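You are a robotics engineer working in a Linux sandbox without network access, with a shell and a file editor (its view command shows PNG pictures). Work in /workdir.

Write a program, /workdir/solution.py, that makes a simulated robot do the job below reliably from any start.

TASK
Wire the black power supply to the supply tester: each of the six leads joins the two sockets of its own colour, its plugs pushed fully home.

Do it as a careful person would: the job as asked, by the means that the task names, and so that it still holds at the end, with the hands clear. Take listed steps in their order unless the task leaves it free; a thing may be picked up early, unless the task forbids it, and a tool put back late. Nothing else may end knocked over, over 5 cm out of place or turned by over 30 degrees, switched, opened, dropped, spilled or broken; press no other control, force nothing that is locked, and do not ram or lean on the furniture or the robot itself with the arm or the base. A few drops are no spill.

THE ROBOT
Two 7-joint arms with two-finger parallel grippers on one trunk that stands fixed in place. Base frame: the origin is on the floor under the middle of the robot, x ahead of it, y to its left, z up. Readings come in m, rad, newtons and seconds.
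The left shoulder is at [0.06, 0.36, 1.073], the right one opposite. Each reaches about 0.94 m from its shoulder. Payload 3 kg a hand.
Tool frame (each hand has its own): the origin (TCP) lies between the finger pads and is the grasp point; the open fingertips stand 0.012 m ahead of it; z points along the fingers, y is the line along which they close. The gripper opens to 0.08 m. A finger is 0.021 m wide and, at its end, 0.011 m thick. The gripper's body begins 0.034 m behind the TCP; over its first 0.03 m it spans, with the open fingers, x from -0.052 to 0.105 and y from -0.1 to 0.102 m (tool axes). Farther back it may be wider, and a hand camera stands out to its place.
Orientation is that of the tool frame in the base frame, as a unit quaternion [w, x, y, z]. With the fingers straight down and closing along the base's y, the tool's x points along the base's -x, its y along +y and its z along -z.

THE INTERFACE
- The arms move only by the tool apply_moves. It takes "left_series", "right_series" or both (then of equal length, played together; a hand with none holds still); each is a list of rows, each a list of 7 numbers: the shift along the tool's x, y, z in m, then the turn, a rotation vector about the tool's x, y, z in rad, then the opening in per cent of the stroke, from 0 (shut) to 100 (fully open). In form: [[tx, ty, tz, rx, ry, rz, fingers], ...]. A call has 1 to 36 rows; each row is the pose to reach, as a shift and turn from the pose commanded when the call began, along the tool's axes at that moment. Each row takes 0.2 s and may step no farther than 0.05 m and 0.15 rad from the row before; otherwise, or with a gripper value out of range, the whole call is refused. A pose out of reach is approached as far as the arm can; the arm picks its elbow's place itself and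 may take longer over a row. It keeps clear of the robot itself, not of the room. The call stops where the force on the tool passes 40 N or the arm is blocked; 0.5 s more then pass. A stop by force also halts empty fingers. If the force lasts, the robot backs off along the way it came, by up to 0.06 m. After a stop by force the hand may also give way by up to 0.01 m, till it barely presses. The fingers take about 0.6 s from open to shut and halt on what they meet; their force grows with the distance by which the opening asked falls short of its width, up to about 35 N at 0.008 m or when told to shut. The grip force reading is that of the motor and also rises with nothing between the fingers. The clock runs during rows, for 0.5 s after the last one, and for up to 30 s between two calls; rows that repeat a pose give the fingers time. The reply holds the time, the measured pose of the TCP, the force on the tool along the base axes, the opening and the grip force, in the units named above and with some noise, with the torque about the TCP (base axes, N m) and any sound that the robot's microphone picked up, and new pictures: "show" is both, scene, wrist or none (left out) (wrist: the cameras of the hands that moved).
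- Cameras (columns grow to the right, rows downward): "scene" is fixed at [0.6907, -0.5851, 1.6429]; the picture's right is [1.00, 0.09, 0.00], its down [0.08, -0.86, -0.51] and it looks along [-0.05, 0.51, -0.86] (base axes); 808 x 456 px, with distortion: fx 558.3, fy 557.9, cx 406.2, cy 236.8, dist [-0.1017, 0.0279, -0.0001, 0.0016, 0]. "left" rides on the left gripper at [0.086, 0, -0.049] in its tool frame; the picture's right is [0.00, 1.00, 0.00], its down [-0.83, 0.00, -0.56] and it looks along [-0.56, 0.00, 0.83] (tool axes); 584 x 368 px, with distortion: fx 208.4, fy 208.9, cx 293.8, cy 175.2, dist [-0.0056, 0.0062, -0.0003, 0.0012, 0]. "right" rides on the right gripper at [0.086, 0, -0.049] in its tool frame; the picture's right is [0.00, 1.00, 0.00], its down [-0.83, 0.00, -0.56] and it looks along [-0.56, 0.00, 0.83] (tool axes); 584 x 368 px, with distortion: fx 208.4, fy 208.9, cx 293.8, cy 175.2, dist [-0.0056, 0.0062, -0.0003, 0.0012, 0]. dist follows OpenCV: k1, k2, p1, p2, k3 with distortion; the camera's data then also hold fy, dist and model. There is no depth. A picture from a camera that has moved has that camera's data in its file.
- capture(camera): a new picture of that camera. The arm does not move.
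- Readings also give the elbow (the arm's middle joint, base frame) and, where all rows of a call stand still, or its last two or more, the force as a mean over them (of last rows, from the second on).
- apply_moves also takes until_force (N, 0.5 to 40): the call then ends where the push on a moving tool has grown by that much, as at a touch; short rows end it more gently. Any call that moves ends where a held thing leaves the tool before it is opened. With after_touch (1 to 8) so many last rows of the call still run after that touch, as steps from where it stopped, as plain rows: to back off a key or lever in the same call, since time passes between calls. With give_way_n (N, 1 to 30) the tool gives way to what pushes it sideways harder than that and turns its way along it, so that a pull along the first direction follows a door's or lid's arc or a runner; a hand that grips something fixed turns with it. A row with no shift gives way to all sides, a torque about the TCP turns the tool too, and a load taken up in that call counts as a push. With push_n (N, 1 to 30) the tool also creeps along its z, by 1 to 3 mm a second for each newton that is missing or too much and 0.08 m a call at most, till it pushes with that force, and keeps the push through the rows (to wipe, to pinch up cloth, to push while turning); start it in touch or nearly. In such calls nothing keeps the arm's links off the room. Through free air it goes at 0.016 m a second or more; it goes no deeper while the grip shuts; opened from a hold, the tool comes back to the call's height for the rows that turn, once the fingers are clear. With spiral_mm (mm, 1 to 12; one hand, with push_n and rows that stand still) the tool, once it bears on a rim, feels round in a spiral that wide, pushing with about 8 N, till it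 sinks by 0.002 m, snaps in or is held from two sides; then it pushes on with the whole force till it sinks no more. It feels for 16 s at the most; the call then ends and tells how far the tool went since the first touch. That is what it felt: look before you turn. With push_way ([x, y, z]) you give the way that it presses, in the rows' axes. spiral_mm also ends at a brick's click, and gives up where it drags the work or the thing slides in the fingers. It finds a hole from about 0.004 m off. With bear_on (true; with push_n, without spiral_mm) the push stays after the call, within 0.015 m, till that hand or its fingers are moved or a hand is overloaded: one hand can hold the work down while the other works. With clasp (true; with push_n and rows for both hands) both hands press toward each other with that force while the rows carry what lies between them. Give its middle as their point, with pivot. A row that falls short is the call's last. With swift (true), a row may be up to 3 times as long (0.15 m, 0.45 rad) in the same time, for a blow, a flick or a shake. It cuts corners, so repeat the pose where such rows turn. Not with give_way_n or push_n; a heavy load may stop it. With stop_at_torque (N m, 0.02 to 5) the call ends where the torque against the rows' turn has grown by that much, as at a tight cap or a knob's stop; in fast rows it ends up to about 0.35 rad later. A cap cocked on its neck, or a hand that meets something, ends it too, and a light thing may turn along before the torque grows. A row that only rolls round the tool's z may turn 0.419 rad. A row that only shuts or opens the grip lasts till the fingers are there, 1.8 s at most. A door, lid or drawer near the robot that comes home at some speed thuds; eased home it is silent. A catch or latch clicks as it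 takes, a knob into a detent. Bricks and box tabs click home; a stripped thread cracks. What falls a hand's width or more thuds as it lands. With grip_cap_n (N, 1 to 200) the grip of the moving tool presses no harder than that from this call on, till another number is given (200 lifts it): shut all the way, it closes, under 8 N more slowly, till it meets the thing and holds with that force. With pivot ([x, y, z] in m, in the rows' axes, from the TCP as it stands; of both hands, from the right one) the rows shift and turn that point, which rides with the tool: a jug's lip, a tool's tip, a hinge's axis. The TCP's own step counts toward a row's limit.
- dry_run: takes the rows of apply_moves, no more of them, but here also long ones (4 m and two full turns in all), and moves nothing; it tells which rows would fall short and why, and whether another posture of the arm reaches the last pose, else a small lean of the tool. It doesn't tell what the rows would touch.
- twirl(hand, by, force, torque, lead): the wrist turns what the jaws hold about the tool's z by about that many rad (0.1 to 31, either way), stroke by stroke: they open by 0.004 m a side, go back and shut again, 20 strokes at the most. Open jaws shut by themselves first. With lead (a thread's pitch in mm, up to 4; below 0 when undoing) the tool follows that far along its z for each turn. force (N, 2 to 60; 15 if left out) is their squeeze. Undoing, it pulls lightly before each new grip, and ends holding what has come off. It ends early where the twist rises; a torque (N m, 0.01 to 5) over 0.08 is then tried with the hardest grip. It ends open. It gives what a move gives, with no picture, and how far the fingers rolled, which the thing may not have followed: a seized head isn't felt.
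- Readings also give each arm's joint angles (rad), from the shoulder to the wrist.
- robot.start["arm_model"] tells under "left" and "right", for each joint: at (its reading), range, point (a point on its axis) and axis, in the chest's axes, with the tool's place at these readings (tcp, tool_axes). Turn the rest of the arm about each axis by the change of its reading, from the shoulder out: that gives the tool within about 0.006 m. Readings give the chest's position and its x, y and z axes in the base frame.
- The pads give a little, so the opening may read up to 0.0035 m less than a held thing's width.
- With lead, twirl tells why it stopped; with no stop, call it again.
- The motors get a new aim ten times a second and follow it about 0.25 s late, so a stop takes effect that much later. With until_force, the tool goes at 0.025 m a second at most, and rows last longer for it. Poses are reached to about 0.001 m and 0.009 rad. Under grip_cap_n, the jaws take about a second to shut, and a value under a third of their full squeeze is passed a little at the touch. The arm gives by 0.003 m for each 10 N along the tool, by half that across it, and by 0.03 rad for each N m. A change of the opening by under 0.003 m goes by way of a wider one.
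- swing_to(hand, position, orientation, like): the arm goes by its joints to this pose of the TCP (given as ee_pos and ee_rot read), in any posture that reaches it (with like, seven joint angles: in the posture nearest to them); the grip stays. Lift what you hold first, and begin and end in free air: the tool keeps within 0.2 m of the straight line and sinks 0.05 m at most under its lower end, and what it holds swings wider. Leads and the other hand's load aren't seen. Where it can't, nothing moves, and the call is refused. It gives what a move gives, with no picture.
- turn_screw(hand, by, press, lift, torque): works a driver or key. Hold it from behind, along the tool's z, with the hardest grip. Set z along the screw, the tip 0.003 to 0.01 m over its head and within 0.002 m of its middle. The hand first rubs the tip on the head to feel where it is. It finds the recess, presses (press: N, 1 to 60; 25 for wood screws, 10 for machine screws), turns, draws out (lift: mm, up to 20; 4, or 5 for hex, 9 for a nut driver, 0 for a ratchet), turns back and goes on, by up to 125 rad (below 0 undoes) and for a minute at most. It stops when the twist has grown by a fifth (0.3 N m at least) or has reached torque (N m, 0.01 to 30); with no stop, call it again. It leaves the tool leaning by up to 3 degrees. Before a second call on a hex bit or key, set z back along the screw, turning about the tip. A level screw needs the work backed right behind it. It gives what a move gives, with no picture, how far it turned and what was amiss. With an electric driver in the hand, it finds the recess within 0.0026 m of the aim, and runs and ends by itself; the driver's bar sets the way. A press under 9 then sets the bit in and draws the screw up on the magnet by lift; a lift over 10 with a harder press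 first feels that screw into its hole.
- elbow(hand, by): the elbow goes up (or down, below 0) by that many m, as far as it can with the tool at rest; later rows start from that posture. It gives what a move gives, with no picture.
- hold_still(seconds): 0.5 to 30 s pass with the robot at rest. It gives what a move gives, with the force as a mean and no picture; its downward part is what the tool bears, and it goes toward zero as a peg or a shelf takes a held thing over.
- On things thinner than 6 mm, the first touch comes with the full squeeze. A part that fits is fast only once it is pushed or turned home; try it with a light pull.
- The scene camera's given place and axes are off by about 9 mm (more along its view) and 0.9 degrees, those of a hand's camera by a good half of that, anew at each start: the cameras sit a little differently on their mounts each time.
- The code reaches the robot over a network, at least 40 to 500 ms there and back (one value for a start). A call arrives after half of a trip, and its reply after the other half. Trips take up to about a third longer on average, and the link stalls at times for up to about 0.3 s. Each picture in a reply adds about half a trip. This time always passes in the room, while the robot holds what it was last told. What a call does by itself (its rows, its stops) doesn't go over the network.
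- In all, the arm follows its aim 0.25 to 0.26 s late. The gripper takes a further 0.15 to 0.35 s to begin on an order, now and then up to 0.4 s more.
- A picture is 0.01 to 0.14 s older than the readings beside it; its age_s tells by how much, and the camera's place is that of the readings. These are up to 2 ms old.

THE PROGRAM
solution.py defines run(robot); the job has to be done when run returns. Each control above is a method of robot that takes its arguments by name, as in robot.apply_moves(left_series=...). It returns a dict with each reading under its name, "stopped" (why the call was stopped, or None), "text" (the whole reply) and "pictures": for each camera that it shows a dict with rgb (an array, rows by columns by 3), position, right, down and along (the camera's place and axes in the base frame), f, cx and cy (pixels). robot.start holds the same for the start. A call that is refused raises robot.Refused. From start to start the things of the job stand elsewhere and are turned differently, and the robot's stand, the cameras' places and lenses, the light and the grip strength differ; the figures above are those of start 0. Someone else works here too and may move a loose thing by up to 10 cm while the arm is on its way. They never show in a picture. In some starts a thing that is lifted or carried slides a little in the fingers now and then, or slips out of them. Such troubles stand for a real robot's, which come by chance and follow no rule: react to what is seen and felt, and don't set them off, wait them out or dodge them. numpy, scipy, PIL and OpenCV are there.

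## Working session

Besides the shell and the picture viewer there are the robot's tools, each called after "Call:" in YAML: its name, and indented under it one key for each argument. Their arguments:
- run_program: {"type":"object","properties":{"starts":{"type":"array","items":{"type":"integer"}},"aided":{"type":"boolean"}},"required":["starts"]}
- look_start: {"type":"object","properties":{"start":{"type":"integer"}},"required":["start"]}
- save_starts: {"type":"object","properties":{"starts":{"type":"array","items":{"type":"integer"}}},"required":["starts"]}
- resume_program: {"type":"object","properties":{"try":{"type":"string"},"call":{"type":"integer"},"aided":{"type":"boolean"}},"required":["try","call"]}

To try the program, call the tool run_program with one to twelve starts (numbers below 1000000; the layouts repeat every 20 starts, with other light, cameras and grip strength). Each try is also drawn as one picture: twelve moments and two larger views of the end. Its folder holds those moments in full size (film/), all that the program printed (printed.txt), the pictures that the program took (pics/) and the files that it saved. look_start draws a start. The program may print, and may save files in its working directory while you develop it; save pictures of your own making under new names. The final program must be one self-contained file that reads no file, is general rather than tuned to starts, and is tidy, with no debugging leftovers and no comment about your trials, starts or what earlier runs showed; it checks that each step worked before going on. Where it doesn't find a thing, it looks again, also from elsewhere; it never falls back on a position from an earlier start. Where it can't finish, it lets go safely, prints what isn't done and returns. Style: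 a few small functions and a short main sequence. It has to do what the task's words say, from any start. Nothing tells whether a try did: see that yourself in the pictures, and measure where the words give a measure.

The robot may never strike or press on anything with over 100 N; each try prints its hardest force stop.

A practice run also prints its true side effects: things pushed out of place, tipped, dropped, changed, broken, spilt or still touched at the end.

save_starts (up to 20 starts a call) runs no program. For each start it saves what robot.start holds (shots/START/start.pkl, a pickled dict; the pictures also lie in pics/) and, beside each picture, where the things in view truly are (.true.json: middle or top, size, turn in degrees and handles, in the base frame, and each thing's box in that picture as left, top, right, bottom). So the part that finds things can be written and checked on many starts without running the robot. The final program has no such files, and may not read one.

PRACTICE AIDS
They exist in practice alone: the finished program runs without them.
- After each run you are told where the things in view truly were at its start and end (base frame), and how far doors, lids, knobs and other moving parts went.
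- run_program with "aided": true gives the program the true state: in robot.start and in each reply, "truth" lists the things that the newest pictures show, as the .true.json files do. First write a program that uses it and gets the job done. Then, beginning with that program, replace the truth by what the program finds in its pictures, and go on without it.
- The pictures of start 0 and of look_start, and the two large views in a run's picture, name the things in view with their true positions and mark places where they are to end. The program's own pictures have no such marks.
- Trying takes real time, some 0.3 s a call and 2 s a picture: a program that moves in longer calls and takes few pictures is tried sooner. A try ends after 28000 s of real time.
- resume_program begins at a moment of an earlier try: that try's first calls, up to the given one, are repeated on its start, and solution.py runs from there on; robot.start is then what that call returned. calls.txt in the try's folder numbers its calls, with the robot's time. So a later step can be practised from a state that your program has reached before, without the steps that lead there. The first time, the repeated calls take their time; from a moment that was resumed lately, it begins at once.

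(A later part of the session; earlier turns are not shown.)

```bash
cd /workdir; cat src/f_bench.py src/g_crew.py
```

```text
# ---------------------------------------------------------------- the bench

def box_mask(view, boxes):
    corners = grid((-0.5, 0.5), (-0.5, 0.5), (0, 1))
    shapes = [view.project(carry(foot, corners * size)) for foot, size in boxes]
    return grown(paint(np.zeros(view.labels.shape, np.uint8), shapes), 2)


class Bench:
    """What is known of the devices, the mat, the scrap tray and the plugs that are home."""

    SKIN = np.concatenate([grid(*(np.linspace(*ends, count) for ends, count in zip(box, counts)))
                           for box, counts in zip(HAND, ((5, 21, 2), (4, 4, 2), (3, 4, 2)))] + [WRIST])

    def __init__(self, tester):
        self.panels, self.filled, self.tray, self.mat = dict(tester=tester), set(), [], False

    @property
    def frame(self):
        return self.panels["tester"]

    @property
    def height(self):
        return self.frame[2, 3]

    def local(self, matrix):
        return between(self.frame, matrix)

    def flat(self, points):
        """Places on the bench as complex numbers: x + iy in the tester's frame."""
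        return seen_from(self.frame, points)[..., :2] @ (1, 1j)

    def socket(self, device, colour):
        return self.panels[device] @ socket_on(device, colour)

    def missing(self, colour):
        return [device for device in DEVICES if (device, colour) not in self.filled]

    def seated(self, colour):
        return [self.socket(device, colour) for device in DEVICES if (device, colour) in self.filled]

    def cases(self):
        """The devices and the tray, each as the pose of its foot and its size."""
        sizes = [DEVICES[name]["size"] for name in self.panels]
        return [(panel @ shift(size[0] / 2), size) for panel, size in zip(self.panels.values(), sizes)] + self.tray

    def boxes(self):
        """The cases and the seated plugs."""
        boxes = self.cases()
        for device, colour in self.filled:
            y, z = DEVICES[device]["sockets"][colour]
            boxes.append((self.panels[device] @ shift(-BODY / 2, y), (BODY, WIDTH[colour], z + THICK / 2)))
        return boxes

    def clearance(self, tool, opening):
        """How far the hand is from the wall, the unseen back of the bench and the boxes, but for a plug that it grasps."""
        points = carry(tool, np.concatenate([self.SKIN] + finger_parts(opening)))
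        x, y, z = seen_from(self.frame, points).T
        gaps = [(np.abs(seen_from(foot, points)) - np.multiply(size, (0.5, 0.5, 1))).max(1).min()
                for foot, size in self.boxes() if distance(foot @ shift(z=size[2]), tool) > 0.011]
        return min(*gaps, (np.where(y < -0.26, 0.04, WALL) - x).min())

    def track(self, view, device):
        """Follow a device that may have been pushed; tells whether the picture shows its panel."""
        panel, count = fit_panel(view, device, self.panels[device], self.filled)
        if count < 30:
            guess, score = search_panel(view, device, self.height)
            if score > 0.45:
                panel, count = max((panel, count), fit_panel(view, device, guess, self.filled), key=lambda match: match[1])
        note("track", device, count, vector_of(between(self.panels[device], panel))[[0, 1, 5]])
        if count >= 16:
            self.panels[device] = panel
        return count >= 16

    def find_tray(self, view):
        """The tray is the one red thing that is far broader than a plug."""
        radius = 0.022 * view.scale(self.frame[:3, 3])
        broad = grown(~grown(~grown(view.mask("red"), 3), radius + 3), radius) & view.over_mat(0.05)
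        spots = carry(self.frame, grid(np.linspace(-0.3, 0.1, 100), np.linspace(-0.5, 0.5, 250), (0,)))
        hits = [sample(broad.astype(np.uint8), view.project(spots + (0, 0, z))) > 0 for z in (0.005, TRAY_HEIGHT)]
        blobs = ndimage.label(np.all(hits, 0).reshape(100, 250))[0].ravel()
        spots = spots[blobs == 1 + np.argmax(np.bincount(blobs, minlength=2)[1:])]
        if len(spots) > 250:
            middle, size, turn = cv2.minAreaRect(np.float32(spots[:, :2]))
            if max(size) < 0.22 and (not self.tray or np.prod(size) > 0.8 * np.prod(self.tray[0][1][:2])):
                self.tray = [(level((*middle, self.height), np.radians(turn)), (*np.add(size, 0.008), TRAY_HEIGHT))]

    def evidence(self, view):
        """A picture's labels, HIDDEN wherever they tell nothing of the leads."""
        faces = [(panel, np.multiply(DEVICES[name]["size"], (0, 0.98, 0.8))) for name, panel in self.panels.items()]
        vague = (view.labels == BARE) & (grown(view.labels >= 0, 1) | box_mask(view, self.cases()))
        vague |= view.mask("white") & ~view.over_mat(0) & ~box_mask(view, faces)
        vague |= view.mask("red") & grown(box_mask(view, self.tray), 4)
        return np.where(vague, HIDDEN, view.labels).astype(np.int16)

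    def loose_plugs(self, view, colour):
        """The plugs of a colour that a picture shows lying on the bench, each with how clearly (up to 2)."""
        ignore = box_mask(view, self.cases()) | ~view.over_mat(0.0 if colour == "white" else 0.03)
        for socket in self.seated(colour):
            ignore |= grown(silhouette(view, colour, socket, slice(0, 3)), 2)
        found, plugs = find_plugs(view, colour, self.height, ignore, len(self.missing(colour))), []
        for k, (score, plug) in enumerate(found):
            twin = silhouette(view, colour, found[1 - k][1]) if len(found) > 1 else False
            plug, share = fit_plug(view, colour, plug, (0.003, 0.003, 0.0005, 0.03, 0.05, 0.1), twin)
            note("plug", colour, score, share, vector_of(self.local(plug)), truth_error(colour, plug))
            if score + share > 1.05:
                plugs.append((level((*plug[:2, 3], self.height + THICK / 2), heading_of(plug)), score + share))
        return plugs

    def check_seated(self, views):
        """Strike off every plug whose place before its socket most pictures show to be bare."""
        for device, colour in sorted(self.filled):
            top = grid(np.linspace(0.003 - BODY, -0.008, 5), np.linspace(-0.3, 0.3, 5) * WIDTH[colour], (THICK / 2,))
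            top = carry(self.socket(device, colour), top)
            labels = np.array([sample(view.labels, view.project(top), HIDDEN) for view in views])
            if (labels == BARE).sum() > max(len(top), (labels == COLOURS.index(colour)).sum()):
                print(f"The {colour} plug has come out of the {device}.")
                note("GONE", device, colour)
                self.filled.remove((device, colour))


# ---------------------------------------------------------------- the leads in space

def pressed(tool, points, box):
    """How far a box of the hand, coming straight down to the tool's pose, would push each point down."""
    depths = (np.transpose(box)[:, None] - seen_from(tool, points)) / (1e-9 - tool[2, :3])
    enter, leave = depths.min(0).max(1), depths.max(0).min(1)
    return np.where(leave > enter, leave, 0.0)


def backwards(trail, count):
    """A trail from its far end, cut to a number of points or filled up to it with its last one."""
    return trail[np.minimum(np.arange(count), len(trail) - 1)[::-1]]


class Scene:
    """The leads as coloured points, carved out of several pictures, and the extent of the mat."""

    CELL, SHAPE, CORNER = 0.002, (250, 420), (-0.36, -0.42)

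    def __init__(self, bench, views):
        self.bench, self.views, self.corner = bench, views, bench.frame @ shift(*self.CORNER)
        bench.mat |= ~grown((self.layer([np.int16(view.mat) for view in views], 0) > 0).sum(0) < 3, 4)
        mat = np.maximum.accumulate(grown(paint(np.zeros(self.SHAPE, np.uint8), [np.argwhere(bench.mat)[:, ::-1]]), 4))
        self.shore = self.gaps(~mat) - self.gaps(mat)
        self.left_edge = np.flatnonzero(mat.any(0)).max() + 8
        images = [bench.evidence(view) for view in views]
        self.floor = self.layer(images, THICK / 2)[..., :self.left_edge]
        self.hull, colours = self.carve(images)
        best = self.likeliest(self.hull, colours, images)
        self.points, self.colours = self.hull[best], colours[best]
        self.places, self.heights = bench.flat(self.points), self.points[:, 2] - bench.height
        self.give = self.pliancy()

    def carve(self, images):
        """All points outside the devices that enough pictures show in one colour, and those colours."""
        found = []
        for z in np.arange(0, 0.12, self.CELL):
            votes = self.layer(images, z)[..., :self.left_edge]
            cells = np.argwhere((votes >= 0).sum(0) >= 3)
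            votes = votes[:, cells[:, 0], cells[:, 1]]
            counts = (votes == np.arange(len(COLOURS))[:, None, None]).sum(1)
            keep = counts.max(0) >= 3 + (votes == BARE).sum(0)
            found.append(np.c_[cells * self.CELL, np.full(len(cells), z), counts.argmax(0)][keep])
        found = np.concatenate(found)
        points = carry(self.corner, found[:, :3])
        solid = np.any([(np.abs(seen_from(foot, points)) < np.multiply(size, (0.5, 0.5, 1)) + (0.008, 0.006, 0)).all(1)
                        for foot, size in self.bench.cases()[:len(DEVICES)]], 0)
        return points[~solid], found[~solid, 3].astype(int)

    def likeliest(self, points, colours, images):
        """Which points are, in two pictures at least, the best explanation of their pixel."""
        spots, score = [view.project(points) for view in self.views], 0
        for view, image, pixels in zip(self.views, images, spots):
            unknown = 0.5 * (~grown(image == BARE, 1) | (view.labels == HIDDEN))
            cores = np.float32([np.where(image == k, 1.0, unknown) for k in range(len(COLOURS))])
            cores = ndimage.gaussian_filter(cores, (0, 1.2, 1.2))
            score += ndimage.map_coordinates(cores, (colours, *pixels.T[::-1]), order=1, cval=0.5) / len(images)
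        score -= 5 * np.abs(points[:, 2] - self.bench.height - 0.008)
        wins = 0
        for image, pixels in zip(images, spots):
            at = tuple(np.clip(np.rint(pixels).astype(int), 0, np.array(image.shape[::-1]) - 1).T[::-1])
            own, best = image[at] == colours, np.zeros(image.shape, np.float32)
            np.maximum.at(best, at, score * own)
            wins += own & (score > cv2.dilate(best, np.ones((2, 2)))[at] - 0.01)
        return wins >= 2

    def layer(self, images, z):
        return np.array([view.rectified(image, self.corner @ shift(z=z), self.CELL, self.SHAPE)
                         for view, image in zip(self.views, images)])

    def cells(self, places):
        """The rows and columns of the cells at places."""
        cells = (places - complex(*self.CORNER)) / self.CELL + 0.5 + 0.5j
        return tuple(np.clip(part.astype(int), 0, size - 1) for part, size in zip((cells.real, cells.imag), self.SHAPE))

    def inland(self, places):
        """How far places are within the mat's edge."""
        return self.shore[self.cells(places)] + np.minimum(0, places.real - self.CORNER[0])

    def relief(self, chosen, sunk=0.0):
        """A map of how high the chosen points stand over the bench; below 0 where there are none."""
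        heights = np.full(self.SHAPE, -1, np.float32)
        np.maximum.at(heights, self.cells(self.places[chosen]), (self.heights - sunk)[chosen])
        return cv2.dilate(heights, np.ones((3, 3)))

    def gaps(self, taken):
        """A map of how far it is to the nearest cell that is taken."""
        return np.minimum(1.0, cv2.distanceTransform(np.uint8(~taken), cv2.DIST_L2, 3) * self.CELL)

    def own(self, colour):
        return self.colours == COLOURS.index(colour)

    def whereabouts(self, colour):
        """Roughly how far left of the tester's middle a lead lies, even if only one picture shows it."""
        rows, columns = np.nonzero((self.floor == COLOURS.index(colour)).any(0))
        columns = columns[rows * self.CELL + self.CORNER[0] < -0.02]
        return np.median(columns) * self.CELL + self.CORNER[1] if len(columns) > 50 else 0.0

    def skew(self, device, colour):
        """How far to the left of its socket's axis the neck of a seated plug is; 0 if it is not seen."""
        points = seen_from(self.bench.socket(device, colour), self.points[self.own(colour)])
        neck = (np.abs(points + (BODY + FAN + 0.003, 0, 0)) < (0.005, 0.016, 0.008)).all(1)
        return points[neck, 1].mean() if neck.sum() > 8 else 0.0

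    def plugs(self, colour):
        """The plugs of a colour that lie flat on the bench."""
        points, plugs = self.points[self.own(colour)], []
        body = grid(np.linspace(0.002 - BODY, -0.002, 6), np.linspace(-0.4, 0.4, 5) * WIDTH[colour], (-0.004, 0, 0.004))
        for view in sorted(self.views, key=lambda view: distance(view.camera, pose(points.mean(0)))):
            for plug, clarity in self.bench.loose_plugs(view, colour):
                solid = (cKDTree(self.hull).query(carry(plug, body))[0] < 0.002).mean()
                note("  solid", solid)
                fresh = all(distance(plug, other) > 0.012 for other in plugs)
                if solid > 0.75 and fresh and (clarity > 1.55 or len(self.trace(colour, plug)) > 9):
                    plugs.append(plug)
            if len(plugs) >= len(self.bench.missing(colour)):
                break
        return plugs[:len(self.bench.missing(colour))]

    def trace(self, colour, start):
        """Points STEP apart along a lead, from the nose of a plug for as far as it can be followed."""
        points = self.points[self.own(colour)]
        trail = list(carry(start, grid(NOSE - np.arange(0, PLUG, STEP), (0,), (0,))))
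        tree, spot, way = cKDTree(points), trail[-1], -start[:3, 0]
        bends = grid(*[np.linspace(-0.8, 0.8, 9)] * 3)
        while len(trail) * STEP < LEAD:
            ways = way + bends - np.outer(bends @ way, way)
            ways /= np.linalg.norm(ways, axis=1, keepdims=True)
            gaps = tree.query(spot + np.arange(0.006, 0.03, 0.005)[:, None, None] * ways, distance_upper_bound=0.01)[0]
            evidence = np.exp(-(gaps / 0.003) ** 2).mean(0) - 0.5 * (1 - ways @ way)
            if evidence.max() < 0.15:
                break
            way = ways[np.argmax(evidence)]
            spot = spot + STEP * way
            offsets = points[tree.query_ball_point(spot, 0.006)] - spot
            if len(offsets):
                spot = spot + (offsets - np.outer(offsets @ way, way)).mean(0)
            trail.append(spot)
        return np.array(trail)

    def loose_ends(self, colour):
        """Each loose end of a lead as its plug, if that is seen lying flat, and the trail from its nose."""
        bench, own = self.bench, self.own(colour)
        if own.sum() < 100:
            raise Setback(f"the {colour} lead is nowhere to be seen")
        plugs = self.plugs(colour)
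        ends = [(plug, self.trace(colour, plug)) for plug in plugs]
        if len(plugs) == len(bench.missing(colour)):
            return ends
        for start in plugs + bench.seated(colour):
            return ends + [(None, backwards(self.trace(colour, start), int(LEAD / STEP) + 1))]
        bend = self.points[own][np.argsort(self.places[own].real)[:60]].mean(0)
        starts = [level(bend, heading_of(self.corner) + turn) @ shift(PLUG - NOSE) for turn in (-1.9, 1.9)]
        return [(None, backwards(self.trace(colour, start)[int(PLUG / STEP):], int(LEAD / STEP / 2) + 1)) for start in starts]

    def drape(self, colour, places):
        """The points of a lead that are nearest to a row of places; on the bench where none is seen."""
        own = self.own(colour)
        for _ in range(2):
            near = np.abs(places[:, None] - self.places[own]) < 0.0055
            way = np.exp(1j * np.angle(np.gradient(places)))
            places = places + 1j * way * ((near * (self.places[own] - places[:, None])).sum(1) / way).imag / np.maximum(1, near.sum(1))
        heights = [np.median(self.heights[own][row]) if row.any() else CABLE[colour] / 2 for row in near]
        return carry(self.bench.frame, np.c_[places.real, places.imag, heights])

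    def covers(self, colour, trail):
        """For each other lead, whether it passes over each point of a trail: higher up, or hiding it in the pictures."""
        cells, heights = self.cells(self.bench.flat(trail)), trail[:, 2] - self.bench.height
        ways = np.gradient(trail, axis=0)[:, None, None]
        spots = trail[:, None, None] + np.linspace(-0.4, 0.4, 4)[:, None, None] * ways + np.cross(ways, grid((0,), (0,), (-0.18, 0, 0.18)))
        labels = np.array([sample(view.labels, view.project(spots), HIDDEN) for view in self.views])
        instead = np.where((labels == COLOURS.index(colour)).any(-1), BARE, labels[..., 1])
        return {other: (self.relief(self.own(other))[cells] > heights + 0.005) | ((instead == k).sum(0).max(1) >= 2)
                for k, other in enumerate(COLOURS) if other != colour}

    def pliancy(self):
        """How far each point may be pressed down: plugs not at all, cables the less the nearer to a seated plug."""
        give = np.full(len(self.points), 0.025)
        for colour, own in zip(COLOURS, map(self.own, COLOURS)):
            for socket in self.bench.seated(colour):
                lever = np.linalg.norm(self.points[own] - socket[:3, 3], axis=1)
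                give[own] = np.minimum(give[own], np.clip(0.25 * lever - 0.005, 0.003, 0.025) * (0.4 if colour == "white" else 1))
            give[own] *= ~grown(~grown(self.relief(own) < 0.007, 3), 4)[self.cells(self.places[own])]
        return give

    def leeway(self, tool, chosen, firm=False, knee=KNEE):
        """How far to either side of the tool's middle the fingers come down clear of the chosen points, or of those that cannot give way."""
        near = chosen & (np.abs(self.points[:, :2] - tool[:2, 3]).max(1) < 0.08)
        depths = pressed(tool, self.points[near], ((-0.012, 0.012), (-0.06, 0.06), (-0.034, FINGER_TIP + 0.006)))
        _, y, z = seen_from(tool, self.points[near]).T
        gaps = np.abs(y) - np.maximum(0, knee * ramp(z, -0.024, -0.011) - self.give[near])
        met = depths > 1.2 * firm * self.give[near]
        return np.array([np.sort(np.r_[gaps[met & side], [0.06] * 4])[3] for side in (y > 0, y < 0)])

    def crushes(self, tool, wanted):
        """Whether the palm would press a cable further down than it can give."""
        near = (np.abs(self.points[:, :2] - tool[:2, 3]).max(1) < 0.12) & ~wanted & (self.heights > 0.008) & (self.places.real < -0.03)
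        give = np.maximum(0.003, np.minimum(self.give[near], self.heights[near] - 0.014))
        return (np.max([pressed(tool, self.points[near], box) for box in HAND], 0) > give).sum() > 6


# ---------------------------------------------------------------- two arms at one bench

class Crew:
    """Both arms; one works over the bench while the other waits by its shoulder."""

    LOOKOUTS = ((0.45, 0.0, 0.0), (0.45, -0.3, 1.2), (0.45, -0.3, -1.2), (0.35, -0.1, 2.4))
    SIGHTS = ((-0.16, 0.05, 0.13, -22, 45), (-0.16, -0.05, 0.13, 22, 45), (-0.15, 0.0, 0.10, 0, 55),
              (-0.21, 0.05, 0.16, 0, 40), (-0.17, 0.0, 0.22, 0, 25))

    def __init__(self, robot):
        self.arms = [Arm(robot, side) for side in ("left", "right")]
        self.active = self.scene = None
        pictures = robot.start["pictures"]
        views = [View(pictures[arm.side], arm.mount, arm.pose) for arm in self.arms[::-1]]
        self.bench = Bench(self.find_tester(views + [View(pictures["scene"])]))

    def find_tester(self, views):
        """A first idea of where the tester stands, from the given pictures or else from further ones."""
        arm = self.arms[1]
        more = (arm.look(level((x, y, 1.2), turn) @ pose(turn=(0, np.pi, 0))) for x, y, turn in self.LOOKOUTS)
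        for view in itertools.chain(views, more):
            panel, score = search_panel(view, "tester", BENCH_HEIGHT)
            if score > 0.7:
                return panel
        raise Setback("the tester is nowhere to be seen")

    def aloft(self, tool):
        """The tool drawn up and away from the wall, where the arm can swing."""
        back = min(0.0, -0.12 - self.bench.local(tool)[0, 3])
        return pose(back * self.bench.frame[:3, 0]) @ raised(tool, self.bench.height + 0.22)

    def route(self, start, goal):
        if distance(start, goal) < 0.001:
            return [goal]
        return [raised(tool, self.bench.height + SAFE) for tool in (start, goal)] + [goal]

    def plan(self, poses, arms=None):
        """The arm that best follows a chain of poses, and the posture it must swing to first, if any."""
        options = []
        for arm in sorted(arms or self.arms, key=lambda arm: arm is not self.active):
            entry = self.aloft(poses[0])
            starts, room = (part[0] for part in arm.chain.postures(entry[None]))
            joints, least = arm.chain.follow(starts, [entry, poses[0]])
            ways = list(zip(starts, joints, np.minimum(room, least), [0.1 * (arm is self.active)] * len(starts)))
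            if arm is self.active:
                joints, least = arm.chain.follow(arm.reading("joint angles")[None], [arm.aim] + self.route(arm.aim, poses[0]))
                ways.append((None, joints[0], least[0], 0.2))
            ways = [way for way in ways if way[2] > 0.02]
            ahead = arm.chain.follow(np.array([way[1] for way in ways]), poses)[1] if ways else []
            options += [(min(room, least, 0.3) + bonus, arm, start)
                        for (start, _, room, bonus), least in zip(ways, ahead) if least > 0.02]
            if options and max(option[0] for option in options) > 0.3:
                break
        return max(options, key=lambda option: option[0])[1:] if options else None

    def reachable(self, tools):
        """For each pose, whether some arm reaches it with room to spare."""
        if not tools:
            return []
        return np.max([arm.chain.postures(np.array(tools))[1].max(1) for arm in self.arms], 0) > 0.08

    def withdraw(self):
        """Lift the working hand clear of the leads."""
        if self.active:
            self.active.move(raised(self.active.aim, self.bench.height + SAFE))
            self.active.opening = 0.08

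    def park(self, arm):
        postures = np.array([[turn, -0.8, 0, 2.35, 0, 1.55, -0.8] for turn in np.arange(-0.6, 1.3, 0.1)])
        tips, tools = arm.chain.forward(postures)[:2]
        k = np.argmax(carry(np.linalg.inv(self.bench.frame), tips)[:, 0] < -0.04)
        arm.move(raised(arm.aim, self.bench.height + SAFE), self.aloft(arm.aim))
        arm.swing(pose(tips[k], Rotation.from_matrix(tools[k]).as_rotvec()), postures[k])

    def travel(self, arm, start, goal):
        """Take an arm to a goal, by way of a swing to the start posture if there is one."""
        if arm is not self.active:
            self.park(self.arms[arm is self.arms[0]])
            self.active = arm
        if start is not None:
            arm.move(raised(arm.aim, self.bench.height + SAFE), self.aloft(arm.aim))
            arm.swing(self.aloft(goal), start)
        arm.go(*self.route(arm.aim, goal))
        note("travel", arm.side, start is not None, distance(arm.pose, goal), arm.reading("joint angles").round(1))
        if distance(arm.pose, goal) > 0.01:
            raise Setback(f"the {arm.side} arm fell short of its goal")

    def approach(self, poses):
        """Bring a suitable arm, its camera measured, to the first pose of a chain; None if none can follow it."""
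        plan = self.plan(poses)
        if plan and not plan[0].calibrated:
            self.calibrate(plan[0])
            plan = self.plan(poses)
        if plan:
            self.travel(*plan, poses[0])
            return plan[0]

    def calibrate(self, arm):
        """Look at the panels from several sides to learn how the hand's camera sits."""
        bench, views = self.bench, []
        middle = np.clip(bench.local(pose(arm.chain.points[0]))[1, 3] - 0.45, 0.07, 0.17)
        for x, y, z, turn, tilt in self.SIGHTS:
            goal = bench.frame @ level((x, middle + y, z), np.radians(turn)) @ lean(tilt)
            plan = self.plan([goal], [arm])
            if plan:
                self.travel(*plan, goal)
                views.append(arm.look())
        if len(views) < 2:
            raise Setback(f"the {arm.side} arm cannot get a look at the panels")
        for device in DEVICES:
            panel, score = max((search_panel(view, device, bench.height) for view in views), key=lambda match: match[1])
            if score > 0.7 or device not in bench.panels and score > 0.4:
                bench.panels[device] = panel
        if len(bench.panels) < len(DEVICES):
            raise Setback("the supply is nowhere to be seen")
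        panels, error = fit_mount(views, bench.panels, bench.filled, not any(a.calibrated for a in self.arms))
        note("mount", arm.side, len(views), arm.mount, error, [vector_of(p)[[0, 1, 2, 5]].round(4) for p in panels.values()])
        if error > 0.34:
            arm.mount[:] = 0
            raise Setback(f"the {arm.side} camera's pictures of the panels do not agree")
        bench.panels, arm.calibrated = panels, True
```

```bash
cd /workdir; cat src/h_lead.py src/i_grasp.py src/j_plan.py
```

```text
# ---------------------------------------------------------------- how a lead moves

class Rod:
    """A lead as a springy chain of links that rubs on the bench; of a lead with one end home, that end is the last.

    A shape is the first node's x and y followed by the links' headings; all methods take rows of shapes.
    """

    LINKS, STEPS = 31, 24
    LINK, NODES = LEAD / LINKS, np.arange(LINKS + 1)
    BENDS = np.diff(np.eye(LINKS + 2)[2:], axis=0)
    MOVED = np.r_[0, 0, NODES[1:]]  # the first node that each entry of a shape moves
    IN_PLUG, FROM_MIDDLE = np.minimum(NODES, LINKS - NODES) < 3, np.abs(NODES[1:-1] - LINKS / 2)
    STIFFNESS = np.where(IN_PLUG[1:-1], 30, np.where(FROM_MIDDLE < 3, 0.7, 1.0))
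    KINK = np.exp(-(FROM_MIDDLE / 2.5) ** 4) * np.pi / np.exp(-(FROM_MIDDLE / 2.5) ** 4).sum()  # it was folded in two
    GUESSES = np.array([(1.0, 0.55), (0.5, 0.3), (2.0, 0.7)])  # friction and the share of its bends that it keeps

    def __init__(self, trails, cloud, tethered, weight):
        """Fit the chain to the trails from both ends and to a cloud of places."""
        targets, trust = np.zeros(self.LINKS + 1, complex), np.zeros(self.LINKS + 1)
        for count, sure in ((self.LINKS, 50), (16, 1000), (4, 1e5)):
            for order, trail in zip((self.NODES, self.NODES[::-1]), trails):
                real = np.flatnonzero(np.diff(trail)[::2][:count])
                targets[order[real]], trust[order[real]] = trail[2 * real], sure
        known = np.flatnonzero(trust)
        line = np.interp(self.NODES, known, targets[known])
        moves = np.flatnonzero(np.diff(line))
        shape = np.r_[line[0].real, line[0].imag, np.interp(self.NODES[:-1], moves, np.unwrap(np.angle(np.diff(line)[moves])))][None]
        self.sense = np.sign(shape[0, -1] - shape[0, 2])
        kink = self.KINK * self.sense
        for k in range(24):
            places = self.nodes(shape)
            claims = np.exp(-(np.abs(cloud[:, None] - places) / 0.012) ** 2)
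            claims *= 300 * (k > 5) / (claims.sum(1, keepdims=True) + 1e-4)
            pulls = trust + claims.sum(0) + 1e-3
            shape = self.flex(shape, (trust * targets + cloud @ claims) / pulls - places, pulls[None], kink)
        self.shape, self.rests = shape[0], kink + self.GUESSES[:, 1:] * (self.BENDS @ shape[0] - kink)
        self.from_seat = np.where(tethered, self.NODES[::-1], 99)
        self.friction = weight * np.where(self.IN_PLUG, 4, 1) * ramp(self.from_seat, 19, 0) ** 4

    def nodes(self, shapes):
        steps = np.concatenate([shapes[..., :1] + 1j * shapes[..., 1:2], self.LINK * np.exp(1j * shapes[..., 2:])], -1)
        return np.cumsum(steps, -1)

    def flex(self, shapes, stretches, pulls, rest):
        """One Newton step toward the balance of the chain's bends and of springs that pull at its nodes."""
        levers = np.concatenate([np.tile([1, 1j], (len(shapes), 1)), 1j * self.LINK * np.exp(1j * shapes[:, 2:])], 1)
        springs, forces = (np.cumsum(part[:, ::-1], 1)[:, ::-1] for part in (pulls, pulls * stretches))
        curvature = (levers[:, :, None] * levers.conj()[:, None]).real * springs[:, np.maximum.outer(self.MOVED, self.MOVED)]
        slope = (levers.conj() * forces[:, self.MOVED]).real - (shapes @ self.BENDS.T - rest) * self.STIFFNESS @ self.BENDS
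        steps = np.linalg.solve(curvature + self.BENDS.T * self.STIFFNESS @ self.BENDS, slope[..., None])[..., 0]
        return shapes + steps / np.maximum(1, np.abs(steps[:, 2:]).max(1, keepdims=True) / 0.4)

    def drag(self, shapes, holds, ways, turns, lifts, let_go):
        """Shapes step by step while a hold, lifted, goes along a way of places and turns through the angles.

        The rows take the guesses at the lead's make in turn.
        """
        start = places = self.nodes(shapes)
        apart, guess = np.abs(self.NODES - holds[:, None]), np.arange(len(shapes)) % len(self.GUESSES)
        lying = self.friction * self.GUESSES[guess, :1]
        friction = lying * ramp(apart, 6 * (lifts[:, None] / 0.02) ** 0.6, 0) ** 4
        pins, speeds, history = apart <= 1, 0.003, []
        for way, turn in zip(*(np.c_[part, part[:, [-1] * 3]].T for part in (ways[:, 1:], turns[:, 1:]))):
            if len(history) == self.STEPS:
                pins, friction = pins & (not let_go), lying * (1 if let_go else ramp(apart, 19, 0) ** 4)
            targets = np.where(pins, way[:, None] + (start - ways[:, :1]) * np.exp(1j * turn[:, None]), places)
            pulls = np.where(pins | (self.from_seat < 3), 1e6, friction / (speeds + 0.0025) + 0.01)
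            shapes = self.flex(shapes, np.where(self.from_seat < 3, start, targets) - places, pulls, self.rests[guess])
            before, places = places, self.nodes(shapes)
            speeds = np.abs(places - before)
            history.append(shapes)
        return np.array(history)


def averaged(foresee, *columns):
    """The mean outcomes of each row of arguments over all guesses at a lead's make, and the shapes for each guess."""
    count = len(Rod.GUESSES)
    *outcomes, shapes = foresee(*(np.repeat(column, count, 0) for column in columns))
    return *(outcome.reshape(-1, count, *outcome.shape[1:]).mean(1) for outcome in outcomes), shapes


End = collections.namedtuple("End", "colour first plug trail covered")  # plug is None unless it is seen lying flat


class Lead:
    """One lead among the others: its loose ends, a model of it, and what each of its shapes would cost to handle."""

    UNDERSIDE = np.concatenate([grid(np.linspace(*box[0], rows), np.linspace(*box[1], columns), box[2][1:])
                                for box, rows, columns in zip(HAND, (4, 2, 1), (11, 3, 3))])
    APART = Rod.NODES[:, None] > Rod.NODES + 6  # pairs of nodes that only meet where the lead crosses itself

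    def __init__(self, scene, colour):
        self.scene, self.bench, self.colour = scene, scene.bench, colour
        loose, seated = scene.loose_ends(colour), [scene.trace(colour, socket) for socket in self.bench.seated(colour)]
        trails = [self.bench.flat(trail) for trail in [trail for _, trail in loose] + seated]
        self.rod = Rod(trails, np.unique(scene.places[scene.own(colour)].round(4)), bool(seated), 0.03 if colour == "white" else 0.14)
        line = scene.drape(colour, np.interp(np.arange(0, Rod.LINKS + 0.1, 0.5), Rod.NODES, self.rod.nodes(self.rod.shape)))
        trails = [line[:50]] if seated else [line[:34], line[:-35:-1]]
        covers = [scene.covers(colour, trail) for trail in trails]
        self.ends = [End(colour, first, plug, trail, np.any(list(cover.values()), 0))
                     for first, (plug, _), trail, cover in zip((True, False), loose, trails, covers)]
        self.chart([other for cover in covers for other in cover if cover[other].any()], seated)

    def chart(self, covering, seated):
        """Maps of the other leads, of the loose ones, of those over this one, and of all that a hand must not press."""
        scene, others = self.scene, ~self.scene.own(self.colour)
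        over = np.isin(scene.colours, [COLOURS.index(colour) for colour in covering])
        loose = others & np.isin(scene.colours, [k for k, colour in enumerate(COLOURS) if self.bench.missing(colour)])
        self.gap, self.loose_gap, self.cover_gap = (scene.gaps(scene.relief(chosen) >= 0) for chosen in (others, loose, over))
        self.fence = cv2.dilate(scene.relief(others & ~over), np.ones((11, 11)))
        for trail in seated:
            others = others | (cKDTree(trail[:14]).query(scene.points, distance_upper_bound=0.008)[0] < 1)
        self.walls = np.full(scene.SHAPE, -1, np.float32)
        for foot, size in sorted(self.bench.boxes(), key=lambda box: box[1][2]):
            corners = self.bench.flat(carry(foot, grid((-0.5, 0.5), (-0.5, 0.5), (0,)) * size))
            paint(self.walls, [np.transpose(scene.cells(corners)[::-1])], size[2])
        roof = np.maximum(self.walls, scene.relief(others, scene.give))
        self.roofs = [cv2.dilate(roof, cv2.getStructuringElement(cv2.MORPH_ELLIPSE, (size, size))) for size in (9, 17, 27)]

    def read(self, chart, places):
        return chart[self.scene.cells(places)]

    def node(self, end, k):
        """Where along the rod the k-th point of an end's trail is."""
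        return k / 2 if end.first else Rod.LINKS - k / 2

    def along(self, end, shapes):
        """The rod's nodes counted from an end."""
        return self.rod.nodes(shapes)[..., ::1 if end.first else -1]

    def curl(self, end, device):
        """The cost of the curl that is left if the lead's left leg goes to the right: low down, it traps other leads."""
        crossed = len(self.ends) == 2 and (device == "supply") != (end.first == (self.rod.sense > 0))
        return crossed * (0.13 if self.colour in LOWER else 0.03)

    def cramped(self, places, turns, points):
        """From 0 to 1, how near the points of a hand, turned and set at places, come to what cannot give way."""
        spots = places[:, None] + turns[:, None] * (points[..., :2] @ (1, 1j))
        return np.mean([(self.read(roof, spots) > points[..., 2]).any(1) for roof in self.roofs], 0)

    def hardship(self, end, shapes):
        """What it would cost to pick up an end's plug from each of the shapes."""
        nodes, half = self.along(end, shapes), WIDTH[self.colour] / 2
        way = (nodes[:, 0] - nodes[:, 1]) / Rod.LINK
        front = nodes[:, 0] - NOSE * way
        fingers = np.concatenate([grid((-0.006, 0.006), (-side, side), (z,)) for side, z in ((half + 0.012, 0.012), (half + 0.024, -0.024))])
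        cost = 0.3 * self.cramped(front, way, carry(shift(z=THICK / 2 + 0.002) @ grip_on(30), np.r_[self.UNDERSIDE, fingers]))
        sides = (front - 0.0165 * way)[:, None] + np.array([1j, -1j]) * (half + 0.009) * way[:, None]
        cost += 0.06 * ramp(self.read(self.gap, sides).min(1), 0.006, 0.028)
        cost += 0.15 * ramp(self.read(self.gap, nodes[:, :5]).min(1), 0.002, 0.022)
        own = np.abs(sides[:, :, None] - nodes[:, None, 6:]).min(1)
        cost += 0.04 * ramp(own.min(1), 0.006, 0.02) + 0.14 * ramp(own[:, -3:].min(1) - half, 0.006, 0.026)
        cost += 0.15 * ramp(np.abs(nodes[:, :, None] - nodes[:, None])[:, self.APART].min(1), 0.008, 0.02)
        cost += 0.3 * ramp(self.scene.inland(nodes[:, :3]).min(1) - half, -0.01, 0.04) ** 2 + 0.3 * ramp(front.real, 0.0, -0.06)
        cost += 0.25 * ramp(np.abs(self.rod.sense * (shapes[:, -1] - shapes[:, 2]) - 2.4), 2.8, 1.6)  # twisted plugs roll over
        turn = np.angle(way)
        return cost + 0.015 * turn ** 2 + 0.2 * ramp(np.abs(turn - 0.1), 2.3, 1.6)

    def wear(self, history, carried=None):
        """The cost of what a lead goes through: plugs near the edge or rubbing on cables, cable off the bench or against a case."""
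        nodes = self.rod.nodes(history[3::4])
        inland = self.scene.inland(nodes).min(2)
        cost = 0.1 * ramp(inland[-1], -0.06, 0.005) + 0.25 * ramp(inland.min(0), -0.1, -0.02)
        cost += 0.02 * (self.read(self.walls, nodes[-1, :, 4:-4]) > 0).sum(1)
        for plug in (self.along(end, history)[..., 1] for end in self.ends if end is not carried):
            inland = self.scene.inland(plug)
            cost += 0.6 * ramp(inland.min(0), np.minimum(inland[0], 0.01) - 0.025, np.minimum(inland[0], 0.06)) ** 2
            rubbing = 0.15 * (self.read(self.gap, plug[1:]) < 0.012) + 0.5 * (self.read(self.loose_gap, plug[1:]) < 0.012)
            cost += (np.abs(np.diff(plug, axis=0)) * (0.04 + rubbing)).sum(0)
        return cost


# ---------------------------------------------------------------- grasps

Grip = collections.namedtuple("Grip", "cost tilt aside opening")


def grip_on(tilt):
    """The tool in the frame of the plug that it holds."""
    return shift(-0.0165, 0, 0.008) @ lean(tilt)


def sighting_pose(bench, socket):
    """Where the camera sees both a socket and the plug in the hand."""
    return raised(socket @ shift(-0.12) @ lean(32), bench.height + CARRY)


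def carry_route(bench, plug, socket, tilt, detour=()):
    """The poses that the tool goes through from above a plug to its socket."""
    tool = plug @ grip_on(tilt)
    above = raised(tool, bench.height + CARRY)
    return [above, tool, above, *detour, sighting_pose(bench, socket), socket @ grip_on(tilt)]


def straddle(leeway, width, most):
    """The sideways shift and the opening that put each finger midway between a thing and its neighbour."""
    play = np.clip((leeway - width / 2 - FINGER_ROOM) / 2, 0.002, most)
    return shift(y=(play[0] - play[1]) / 2), width + play.sum()


def plug_grips(scene, colour, plug):
    """The ways to take a plug where it is, the cheapest first; a finger may land on a cable, or at a cost brush a stiff one."""
    half, grips = WIDTH[colour] / 2, []
    x, y, _ = seen_from(plug, scene.points).T
    wanted = scene.own(colour) & (np.abs(y) < half + 0.006) & (-0.07 < x) & (x < NOSE + 0.005)
    for tilt in (30, 35, 40):
        tool = plug @ grip_on(tilt)
        leeway = scene.leeway(tool, ~wanted, knee=0)
        aside, opening = straddle(leeway, 2 * half, 0.006)
        tips, knees = (scene.leeway(tool, ~wanted, True, knee).min() - half - FINGER_ROOM for knee in (0, KNEE))
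        note("  grips", tilt, leeway - half, tips, knees, scene.crushes(tool, wanted), scene.bench.clearance(tool @ aside, opening))
        clear = scene.bench.clearance(tool @ aside, opening) > 0.002 and not scene.crushes(tool, wanted)
        if clear and tips > 0 and leeway.min() > half + 0.005:
            grips.append(Grip(0.5 * ramp(knees, -0.008, -0.001), tilt, aside, opening))
    return sorted(grips, key=lambda grip: grip.cost)


def pinch_on(bench, spot, tilt):
    """The tool with a spot of cable between its fingertips, as deep as the bench allows."""
    tool = spot @ lean(tilt) @ shift(0.0002 * tilt, 0, -0.004)
    return shift(z=max(0.0, 0.0004 - tip_height(bench, tool))) @ tool


def tip_height(bench, tool):
    return carry(tool, (-FINGER_HALF, 0, FINGER_TIP))[2] - bench.height


def cable_holds(scene, end, k):
    """Ways to pinch a cable at its k-th point, as (cost, tool, opening), the most natural first."""
    bench, way = scene.bench, end.trail[k - 2] - end.trail[k + 2]
    wanted = scene.own(end.colour) & (cKDTree(end.trail[k - 3:k + 5]).query(scene.points, distance_upper_bound=0.007)[0] < 1)
    if np.linalg.norm(way[:2]) < 2.5 * STEP or wanted.sum() < 10:
        return
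    for turn, tilt, flip in itertools.product((0, -25, 25), (12, 24, 0, 36), (0, 180)):
        tool = pinch_on(bench, level(end.trail[k], np.arctan2(way[1], way[0]) + np.radians(flip + turn)), tilt)
        askew, width = abs(heading_of(bench.local(tool))), CABLE[end.colour] + 0.0003 * abs(turn)
        leeway = scene.leeway(tool, ~wanted) if askew < 2.0 else np.zeros(2)
        aside, opening = straddle(leeway, width, 0.008)
        spare = leeway.min() - width / 2 - FINGER_ROOM
        aloft = (end.trail[k, 2] > bench.height + 0.006 and leeway.min() > width / 2 + 0.004
                 and scene.leeway(tool, ~wanted, firm=True).min() > width / 2 + FINGER_ROOM)
        if (spare > 0.001 or aloft) and bench.clearance(tool @ aside, opening) > 0.003 and not scene.crushes(tool, wanted):
            yield 0.0006 * abs(turn) + 0.01 * askew + 4 * max(0.0, 0.01 - spare), tool @ aside, opening


# ---------------------------------------------------------------- choosing the next move

Carry = collections.namedtuple("Carry", "cost end device grip detour")
Haul = collections.namedtuple("Haul", "cost end k opening route shape")
TOLL, HOOKED = 0.08, 0.2  # the cost of one more haul, and of pulling at a lead that is caught under another
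DETOURS = np.linspace(-0.28, -0.1, 7)[:, None] + 1j * np.linspace(-0.2, 0.32, 14)  # places that a carry may go by
HEADWAY = np.linspace(0, 1, Rod.STEPS + 1)


def carry_ways(bench, nodes, socket, vias):
    """The places and turns that the plug at the head of each row of nodes goes through to a socket, by way of a place."""
    approach = bench.flat(carry(socket, ((-0.1, 0, 0), (NOSE - Rod.LINK, 0, 0))))
    corners = np.c_[nodes[:, 1], vias, np.tile(approach, (len(vias), 1))]
    lengths = np.c_[0 * vias.real, np.cumsum(np.abs(np.diff(corners)) + 0.01, 1)]
    turn = heading_of(bench.local(socket)) - np.angle(nodes[:, 0] - nodes[:, 1])
    ways = np.array([np.interp(HEADWAY * length[-1], length, row) for length, row in zip(lengths, corners)])
    return ways, turn[:, None] * np.minimum(1, HEADWAY * lengths[:, 3:] / lengths[:, 2:3])


def foresee_carries(lead, end, socket, shapes, vias):
    """The cost of carrying an end's plug from each of the shapes to a socket, and the shape that it leaves."""
    ways, turns = carry_ways(lead.bench, lead.along(end, shapes), socket, vias)
    history = lead.rod.drag(shapes, np.full(len(vias), lead.node(end, 2)), ways, turns, np.full(len(vias), 0.1), let_go=False)
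    cost = 0.06 * (np.abs(np.diff(ways)).sum(1) - np.abs(ways[:, -1] - ways[:, 0])) + lead.wear(history, end)
    return cost + sum(lead.hardship(twin, history[-1]) for twin in lead.ends if twin is not end), history[-1]


def carry_options(crew, lead, tried):
    """For each plug that can be picked up where it lies, the best ways to each free socket of its colour."""
    bench, options = lead.bench, []
    free = [end for end in lead.ends if end.plug is not None and not end.covered[:9].any()]
    for end, device in itertools.product(free, bench.missing(lead.colour)):
        grips, socket = plug_grips(lead.scene, lead.colour, end.plug), bench.socket(device, lead.colour)
        tries = sum(distance(end.plug, other) < 0.012 for other in tried)
        grips = (grip for grip in grips[tries:] + grips[:tries] if crew.plan(carry_route(bench, end.plug, socket, grip.tilt)))
        for grip in itertools.islice(grips, 1):
            vias = DETOURS if len(lead.ends) == 2 else np.array([[bench.flat(carry(socket, (-0.1, 0, 0)))]])
            shapes = np.tile(lead.rod.shape, (vias.size, 1))
            costs = averaged(functools.partial(foresee_carries, lead, end, socket), shapes, vias.ravel())[0]
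            ways = carry_ways(bench, lead.along(end, shapes), socket, vias.ravel())[0]
            costs += HOOKED * (lead.read(lead.cover_gap, ways).min(1) < 0.012)
            costs = ndimage.gaussian_filter(costs.reshape(vias.shape), 0.5, mode="nearest").ravel()
            costs += grip.cost + lead.curl(end, device) + 0.1 * tries ** 2
            options += [Carry(costs[n], end, device, grip, detour_pose(bench, end.plug, socket, vias.flat[n], grip.tilt))
                        for n in np.argsort(costs)[:20:3]]
    return sorted(options, key=lambda option: option.cost)


def detour_pose(bench, plug, socket, via, tilt):
    plug, goal = bench.local(plug), bench.flat(carry(socket, (-0.1, 0, 0)))
    done, left = abs(via - complex(*plug[:2, 3])) + 0.01, abs(goal - via) + 0.01
    return bench.frame @ level((via.real, via.imag, CARRY), heading_of(plug) * left / (done + left)) @ lean(tilt)


def find_holds(crew, lead):
    """The pinches on a lead's cable that an arm reaches, as (cost, end, point of its trail, tool, opening)."""
    holds = [(cost, end, k, tool, opening) for end in lead.ends for k in range(7, len(end.trail) - 2) if k <= SHORT or k % 2
             for cost, tool, opening in sorted(itertools.islice(cable_holds(lead.scene, end, k), 6), key=lambda hold: hold[0])[:4]]
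    return list(itertools.compress(holds, crew.reachable([hold[3] for hold in holds])))


class Hauls:
    """A search for where to take a lead by a hold on its cable; stuck names the ends that cannot be picked up."""

    def __init__(self, lead, holds, stuck, tried):
        self.lead, self.holds, self.stuck, self.tried, bench = lead, holds, stuck, tried, lead.bench
        costs, ends, ks, tools, _ = zip(*self.holds)
        self.ks, self.spots = np.array(ks), bench.flat([tool[:3, 3] for tool in tools])
        self.nodes = np.array([lead.node(end, k) for end, k in zip(ends, ks)])
        self.headings = np.array([heading_of(bench.local(tool @ lean(0))) for tool in tools])
        fingers = grid((-0.008, 0.008), (-0.012, 0.012), (FINGER_TIP,))
        self.hands = np.array([carry(bench.local(tool), np.r_[lead.UNDERSIDE, fingers]) - (*bench.local(tool)[:2, 3], tip_height(bench, tool) - 0.004)
                               for tool in tools])
        self.tolls = TOLL + np.array(costs) + sum(0.12 * ramp(np.abs(self.spots - bench.flat(other[:3, 3])), 0.01, 0.04) for other in tried)
        self.plugs = np.array([bench.flat(end.trail[2]) for end in ends])
        self.twins = np.array([lead.along(end, lead.rod.shape)[-2] for end in ends])

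    def allowed(self, holds, goals, turns):
        """Which hauls stay over the bench, within the wrist's range and within the tether of a seated end."""
        lead = self.lead
        fine = (lead.scene.inland(goals) > 0.01) & (goals.real < -0.05) & (np.abs(self.headings[holds] + turns) < 2.0)
        for socket in lead.bench.seated(lead.colour):
            fine &= np.abs(goals - lead.bench.flat(carry(socket, (-0.06, 0, 0)))) < LEAD - self.ks[holds] * STEP - 0.095
        return fine & (np.abs(turns) < 2.2)

    def foresee(self, holds, goals, turns):
        """For each haul its own cost, the cost of the plugs' last places, its height and the shape it leaves."""
        lead, spots = self.lead, self.spots[holds, None]
        ways, angles = spots + HEADWAY * (goals[:, None] - spots), HEADWAY * turns[:, None]
        borne = ways + (self.plugs[holds, None] - spots) * np.exp(1j * angles) * (self.ks[holds, None] <= SHORT)
        lifts = np.maximum(0.012, lead.read(lead.fence, np.c_[ways, borne][:, 2:]).max(1) + 0.006)
        nearest = np.abs(borne - self.twins[holds, None]).min(1)
        lifts = np.maximum(lifts, 0.03 * (nearest < np.minimum(0.03, np.abs(borne[:, 0] - self.twins[holds]) - 0.005)))
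        history = lead.rod.drag(np.tile(lead.rod.shape, (len(holds), 1)), self.nodes[holds], ways, angles, lifts, let_go=True)
        before, after = (lead.rod.nodes(history[step]) for step in (Rod.STEPS - 1, -1))
        cost = self.tolls[holds] + 0.04 * np.abs(goals - spots[:, 0]) + 0.01 * turns ** 2 + 0.5 * lifts + lead.wear(history)
        cost += np.abs(after - before).max(1) + 0.2 * ramp(np.abs(history[Rod.STEPS - 1] @ Rod.BENDS.T - lead.rod.rests[0]).max(1), 0.8, 0.3)
        cost += 0.2 * lead.cramped(goals, np.exp(1j * turns), self.hands[holds]) + 0.04 * ramp(lead.read(lead.gap, goals), 0.01, 0.03)
        cost += 3 * HOOKED * (lead.read(lead.cover_gap, ways[:, 1:]).min(1) < 0.008)
        cost += HOOKED * ramp(np.where(self.caught(holds), lead.read(lead.cover_gap, after), 1).min(1), 0.006, 0.02)
        return cost, np.transpose([self.hardship(end, history[-1]) for end in lead.ends]), lifts, history[-1]

    def caught(self, holds):
        """For each hold, the nodes that lie beyond a place where another lead passes over this one."""
        covered = np.zeros(Rod.LINKS + 1, int)
        for end in self.lead.ends:
            covered[self.lead.node(end, np.flatnonzero(end.covered)).astype(int)] = 1
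        count, held = np.cumsum(covered), self.nodes[holds, None].astype(int)
        return np.where(Rod.NODES > held, count > count[held], count - covered < count[held])

    def hardship(self, end, shapes):
        """A plug's hardship, raised wherever it has been tried in vain."""
        lead = self.lead
        nodes = lead.along(end, shapes)
        cost = lead.hardship(end, shapes) + sum(0.03 * ramp(np.abs(nodes[:, 0] - lead.bench.flat(other[:3, 3])), 0.01, 0.03) for other in self.tried)
        moved = np.abs(nodes - lead.along(end, lead.rod.shape))[:, (0, 3)].max(1)
        wanted = min(0.04 + 0.01 * len(self.tried), 0.1)
        return 2 * (cost + 0.15 * (end.first in self.stuck) * ramp(moved, 0.4 * wanted, wanted))

    def search(self):
        """Hauls tried at random, then again and again near the best: rows of hold, x, y and turn."""
        random, found = np.random.default_rng(len(self.tried)), []
        rows = random.uniform((0, -0.3, -0.3, -2.2), (len(self.holds), -0.05, 0.36, 2.2), (6000, 4))
        rows[::2, 1:3] = (self.spots[rows[::2, 0].astype(int), None].view(float) + random.normal(0, 0.06, (3000, 2)))
        rows[::2, 3] *= 0.4
        for count, blur in ((600, 1), (240, 0.7), (200, 0.4), (160, 0)):
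            rows = rows[self.allowed(*self.unpack(rows))][:count]
            costs, hardships = averaged(self.foresee, *self.unpack(rows))[:2]
            found.append((rows, costs + hardships.min(1) + 0.15 * hardships.max(1) * (len(self.lead.ends) - 1)))
            rows, costs = map(np.concatenate, zip(*found))
            best = rows[self.distinct(rows, np.argsort(costs), 45)]
            rows = np.tile(best[:20], (40, 1))
            rows += blur * random.normal(0, (1.5, 0.025, 0.025, 0.3), rows.shape)
            rows[:, 0] = np.clip(rows[:, 0], 0, len(self.holds) - 1)
        return best

    def unpack(self, rows):
        return rows[:, 0].astype(int), rows[:, 1] + 1j * rows[:, 2], rows[:, 3]

    def distinct(self, rows, order, count):
        """The first rows in an order that differ from each other."""
        keys = np.round(np.c_[rows[:, 0].astype(int), rows[:, 1:] / (0.03, 0.03, 0.4)])[order]
        return order[np.sort(np.unique(keys, axis=0, return_index=True)[1])[:count]]

    def options(self):
        """The most promising hauls, each costed with the carry that is to follow it."""
        lead, options = self.lead, []
        hauls, vias = self.unpack(self.search()), np.array([-0.1 - 0.08j, -0.24 - 0.05j, -0.12 + 0.15j, -0.24 + 0.2j])
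        costs, hardships, lifts, shapes = averaged(self.foresee, *hauls)
        outcomes = lead.rod.nodes(shapes).reshape(len(costs), len(Rod.GUESSES), -1)
        costs += np.abs(outcomes - outcomes[:, :1]).max((1, 2))
        for n, end in enumerate(lead.ends if len(lead.ends) == 2 else ()):
            rows = np.tile(shapes, (len(vias), 1)), np.repeat(vias, len(shapes))
            later = [lead.curl(end, device) + foresee_carries(lead, end, lead.bench.socket(device, lead.colour), *rows)[0] for device in DEVICES]
            hardships[:, n] += np.reshape(later, (-1, len(costs), len(Rod.GUESSES))).min(0).mean(1)
        for hold, goal, turn, cost, lift, shape in zip(*hauls, costs + hardships.min(1), lifts, shapes[::len(Rod.GUESSES)]):
            _, end, k, tool, opening = self.holds[hold]
            last = lead.bench.frame @ level((goal.real, goal.imag, tool[2, 3] - lead.bench.height), turn) @ pose(turn=vector_of(lead.bench.local(tool))[3:])
            route = [shift(z=max(0.0, lift - tip_height(lead.bench, point))) @ point for point in (tool, last)]
            options.append(Haul(cost, end, k, opening, [tool, *route, shift(z=0.003 - tip_height(lead.bench, last)) @ last], shape))
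        return options


def unhindered(lead, haul):
    """Whether the hand stays clear of everything on a haul."""
    scene, bench, own = lead.scene, lead.bench, lead.scene.own(lead.colour)
    sweep = path(*haul.route[1:3], 0.02, 0.3) + [shift(z=0.008) @ haul.route[-1]]
    return all(bench.clearance(tool, 0.016) > 0.004 and scene.leeway(tool, ~own, firm=True).min() > FINGER_THICK
               and not scene.crushes(tool, own) for tool in sweep)


def leads_on(crew, lead, haul):
    """Whether an arm could carry a plug to its socket from where a haul leaves it."""
    bench = lead.bench
    for end, device in itertools.product(lead.ends, bench.missing(lead.colour)):
        nose, neck = lead.along(end, haul.shape)[:2]
        plug = bench.frame @ level((nose.real, nose.imag, THICK / 2), np.angle(nose - neck)) @ shift(-NOSE)
        if crew.plan(carry_route(bench, plug, bench.socket(device, lead.colour), 30)):
            return True
    return False


def moves(crew, lead, tried):
    """The carries and hauls that would bring a lead nearer to home, the cheapest first."""
    carries = carry_options(crew, lead, tried)
    toll = TOLL + 0.02 * len(tried)
    yield from (option for option in carries if option.cost < toll + 0.05)
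    carries, last_resorts = [option for option in carries if option.cost >= toll + 0.05], []
    holds, stuck = find_holds(crew, lead), {True, False} - {option.end.first for option in carries}
    hauls = Hauls(lead, holds, stuck, tried).options() if holds else []
    for option in sorted(carries + [haul._replace(cost=haul.cost + toll - TOLL) for haul in hauls], key=lambda option: option.cost):
        if isinstance(option, Carry):
            yield option
        elif unhindered(lead, option):
            if leads_on(crew, lead, option):
                yield option
            else:
                last_resorts.append(option)
    yield from last_resorts
```

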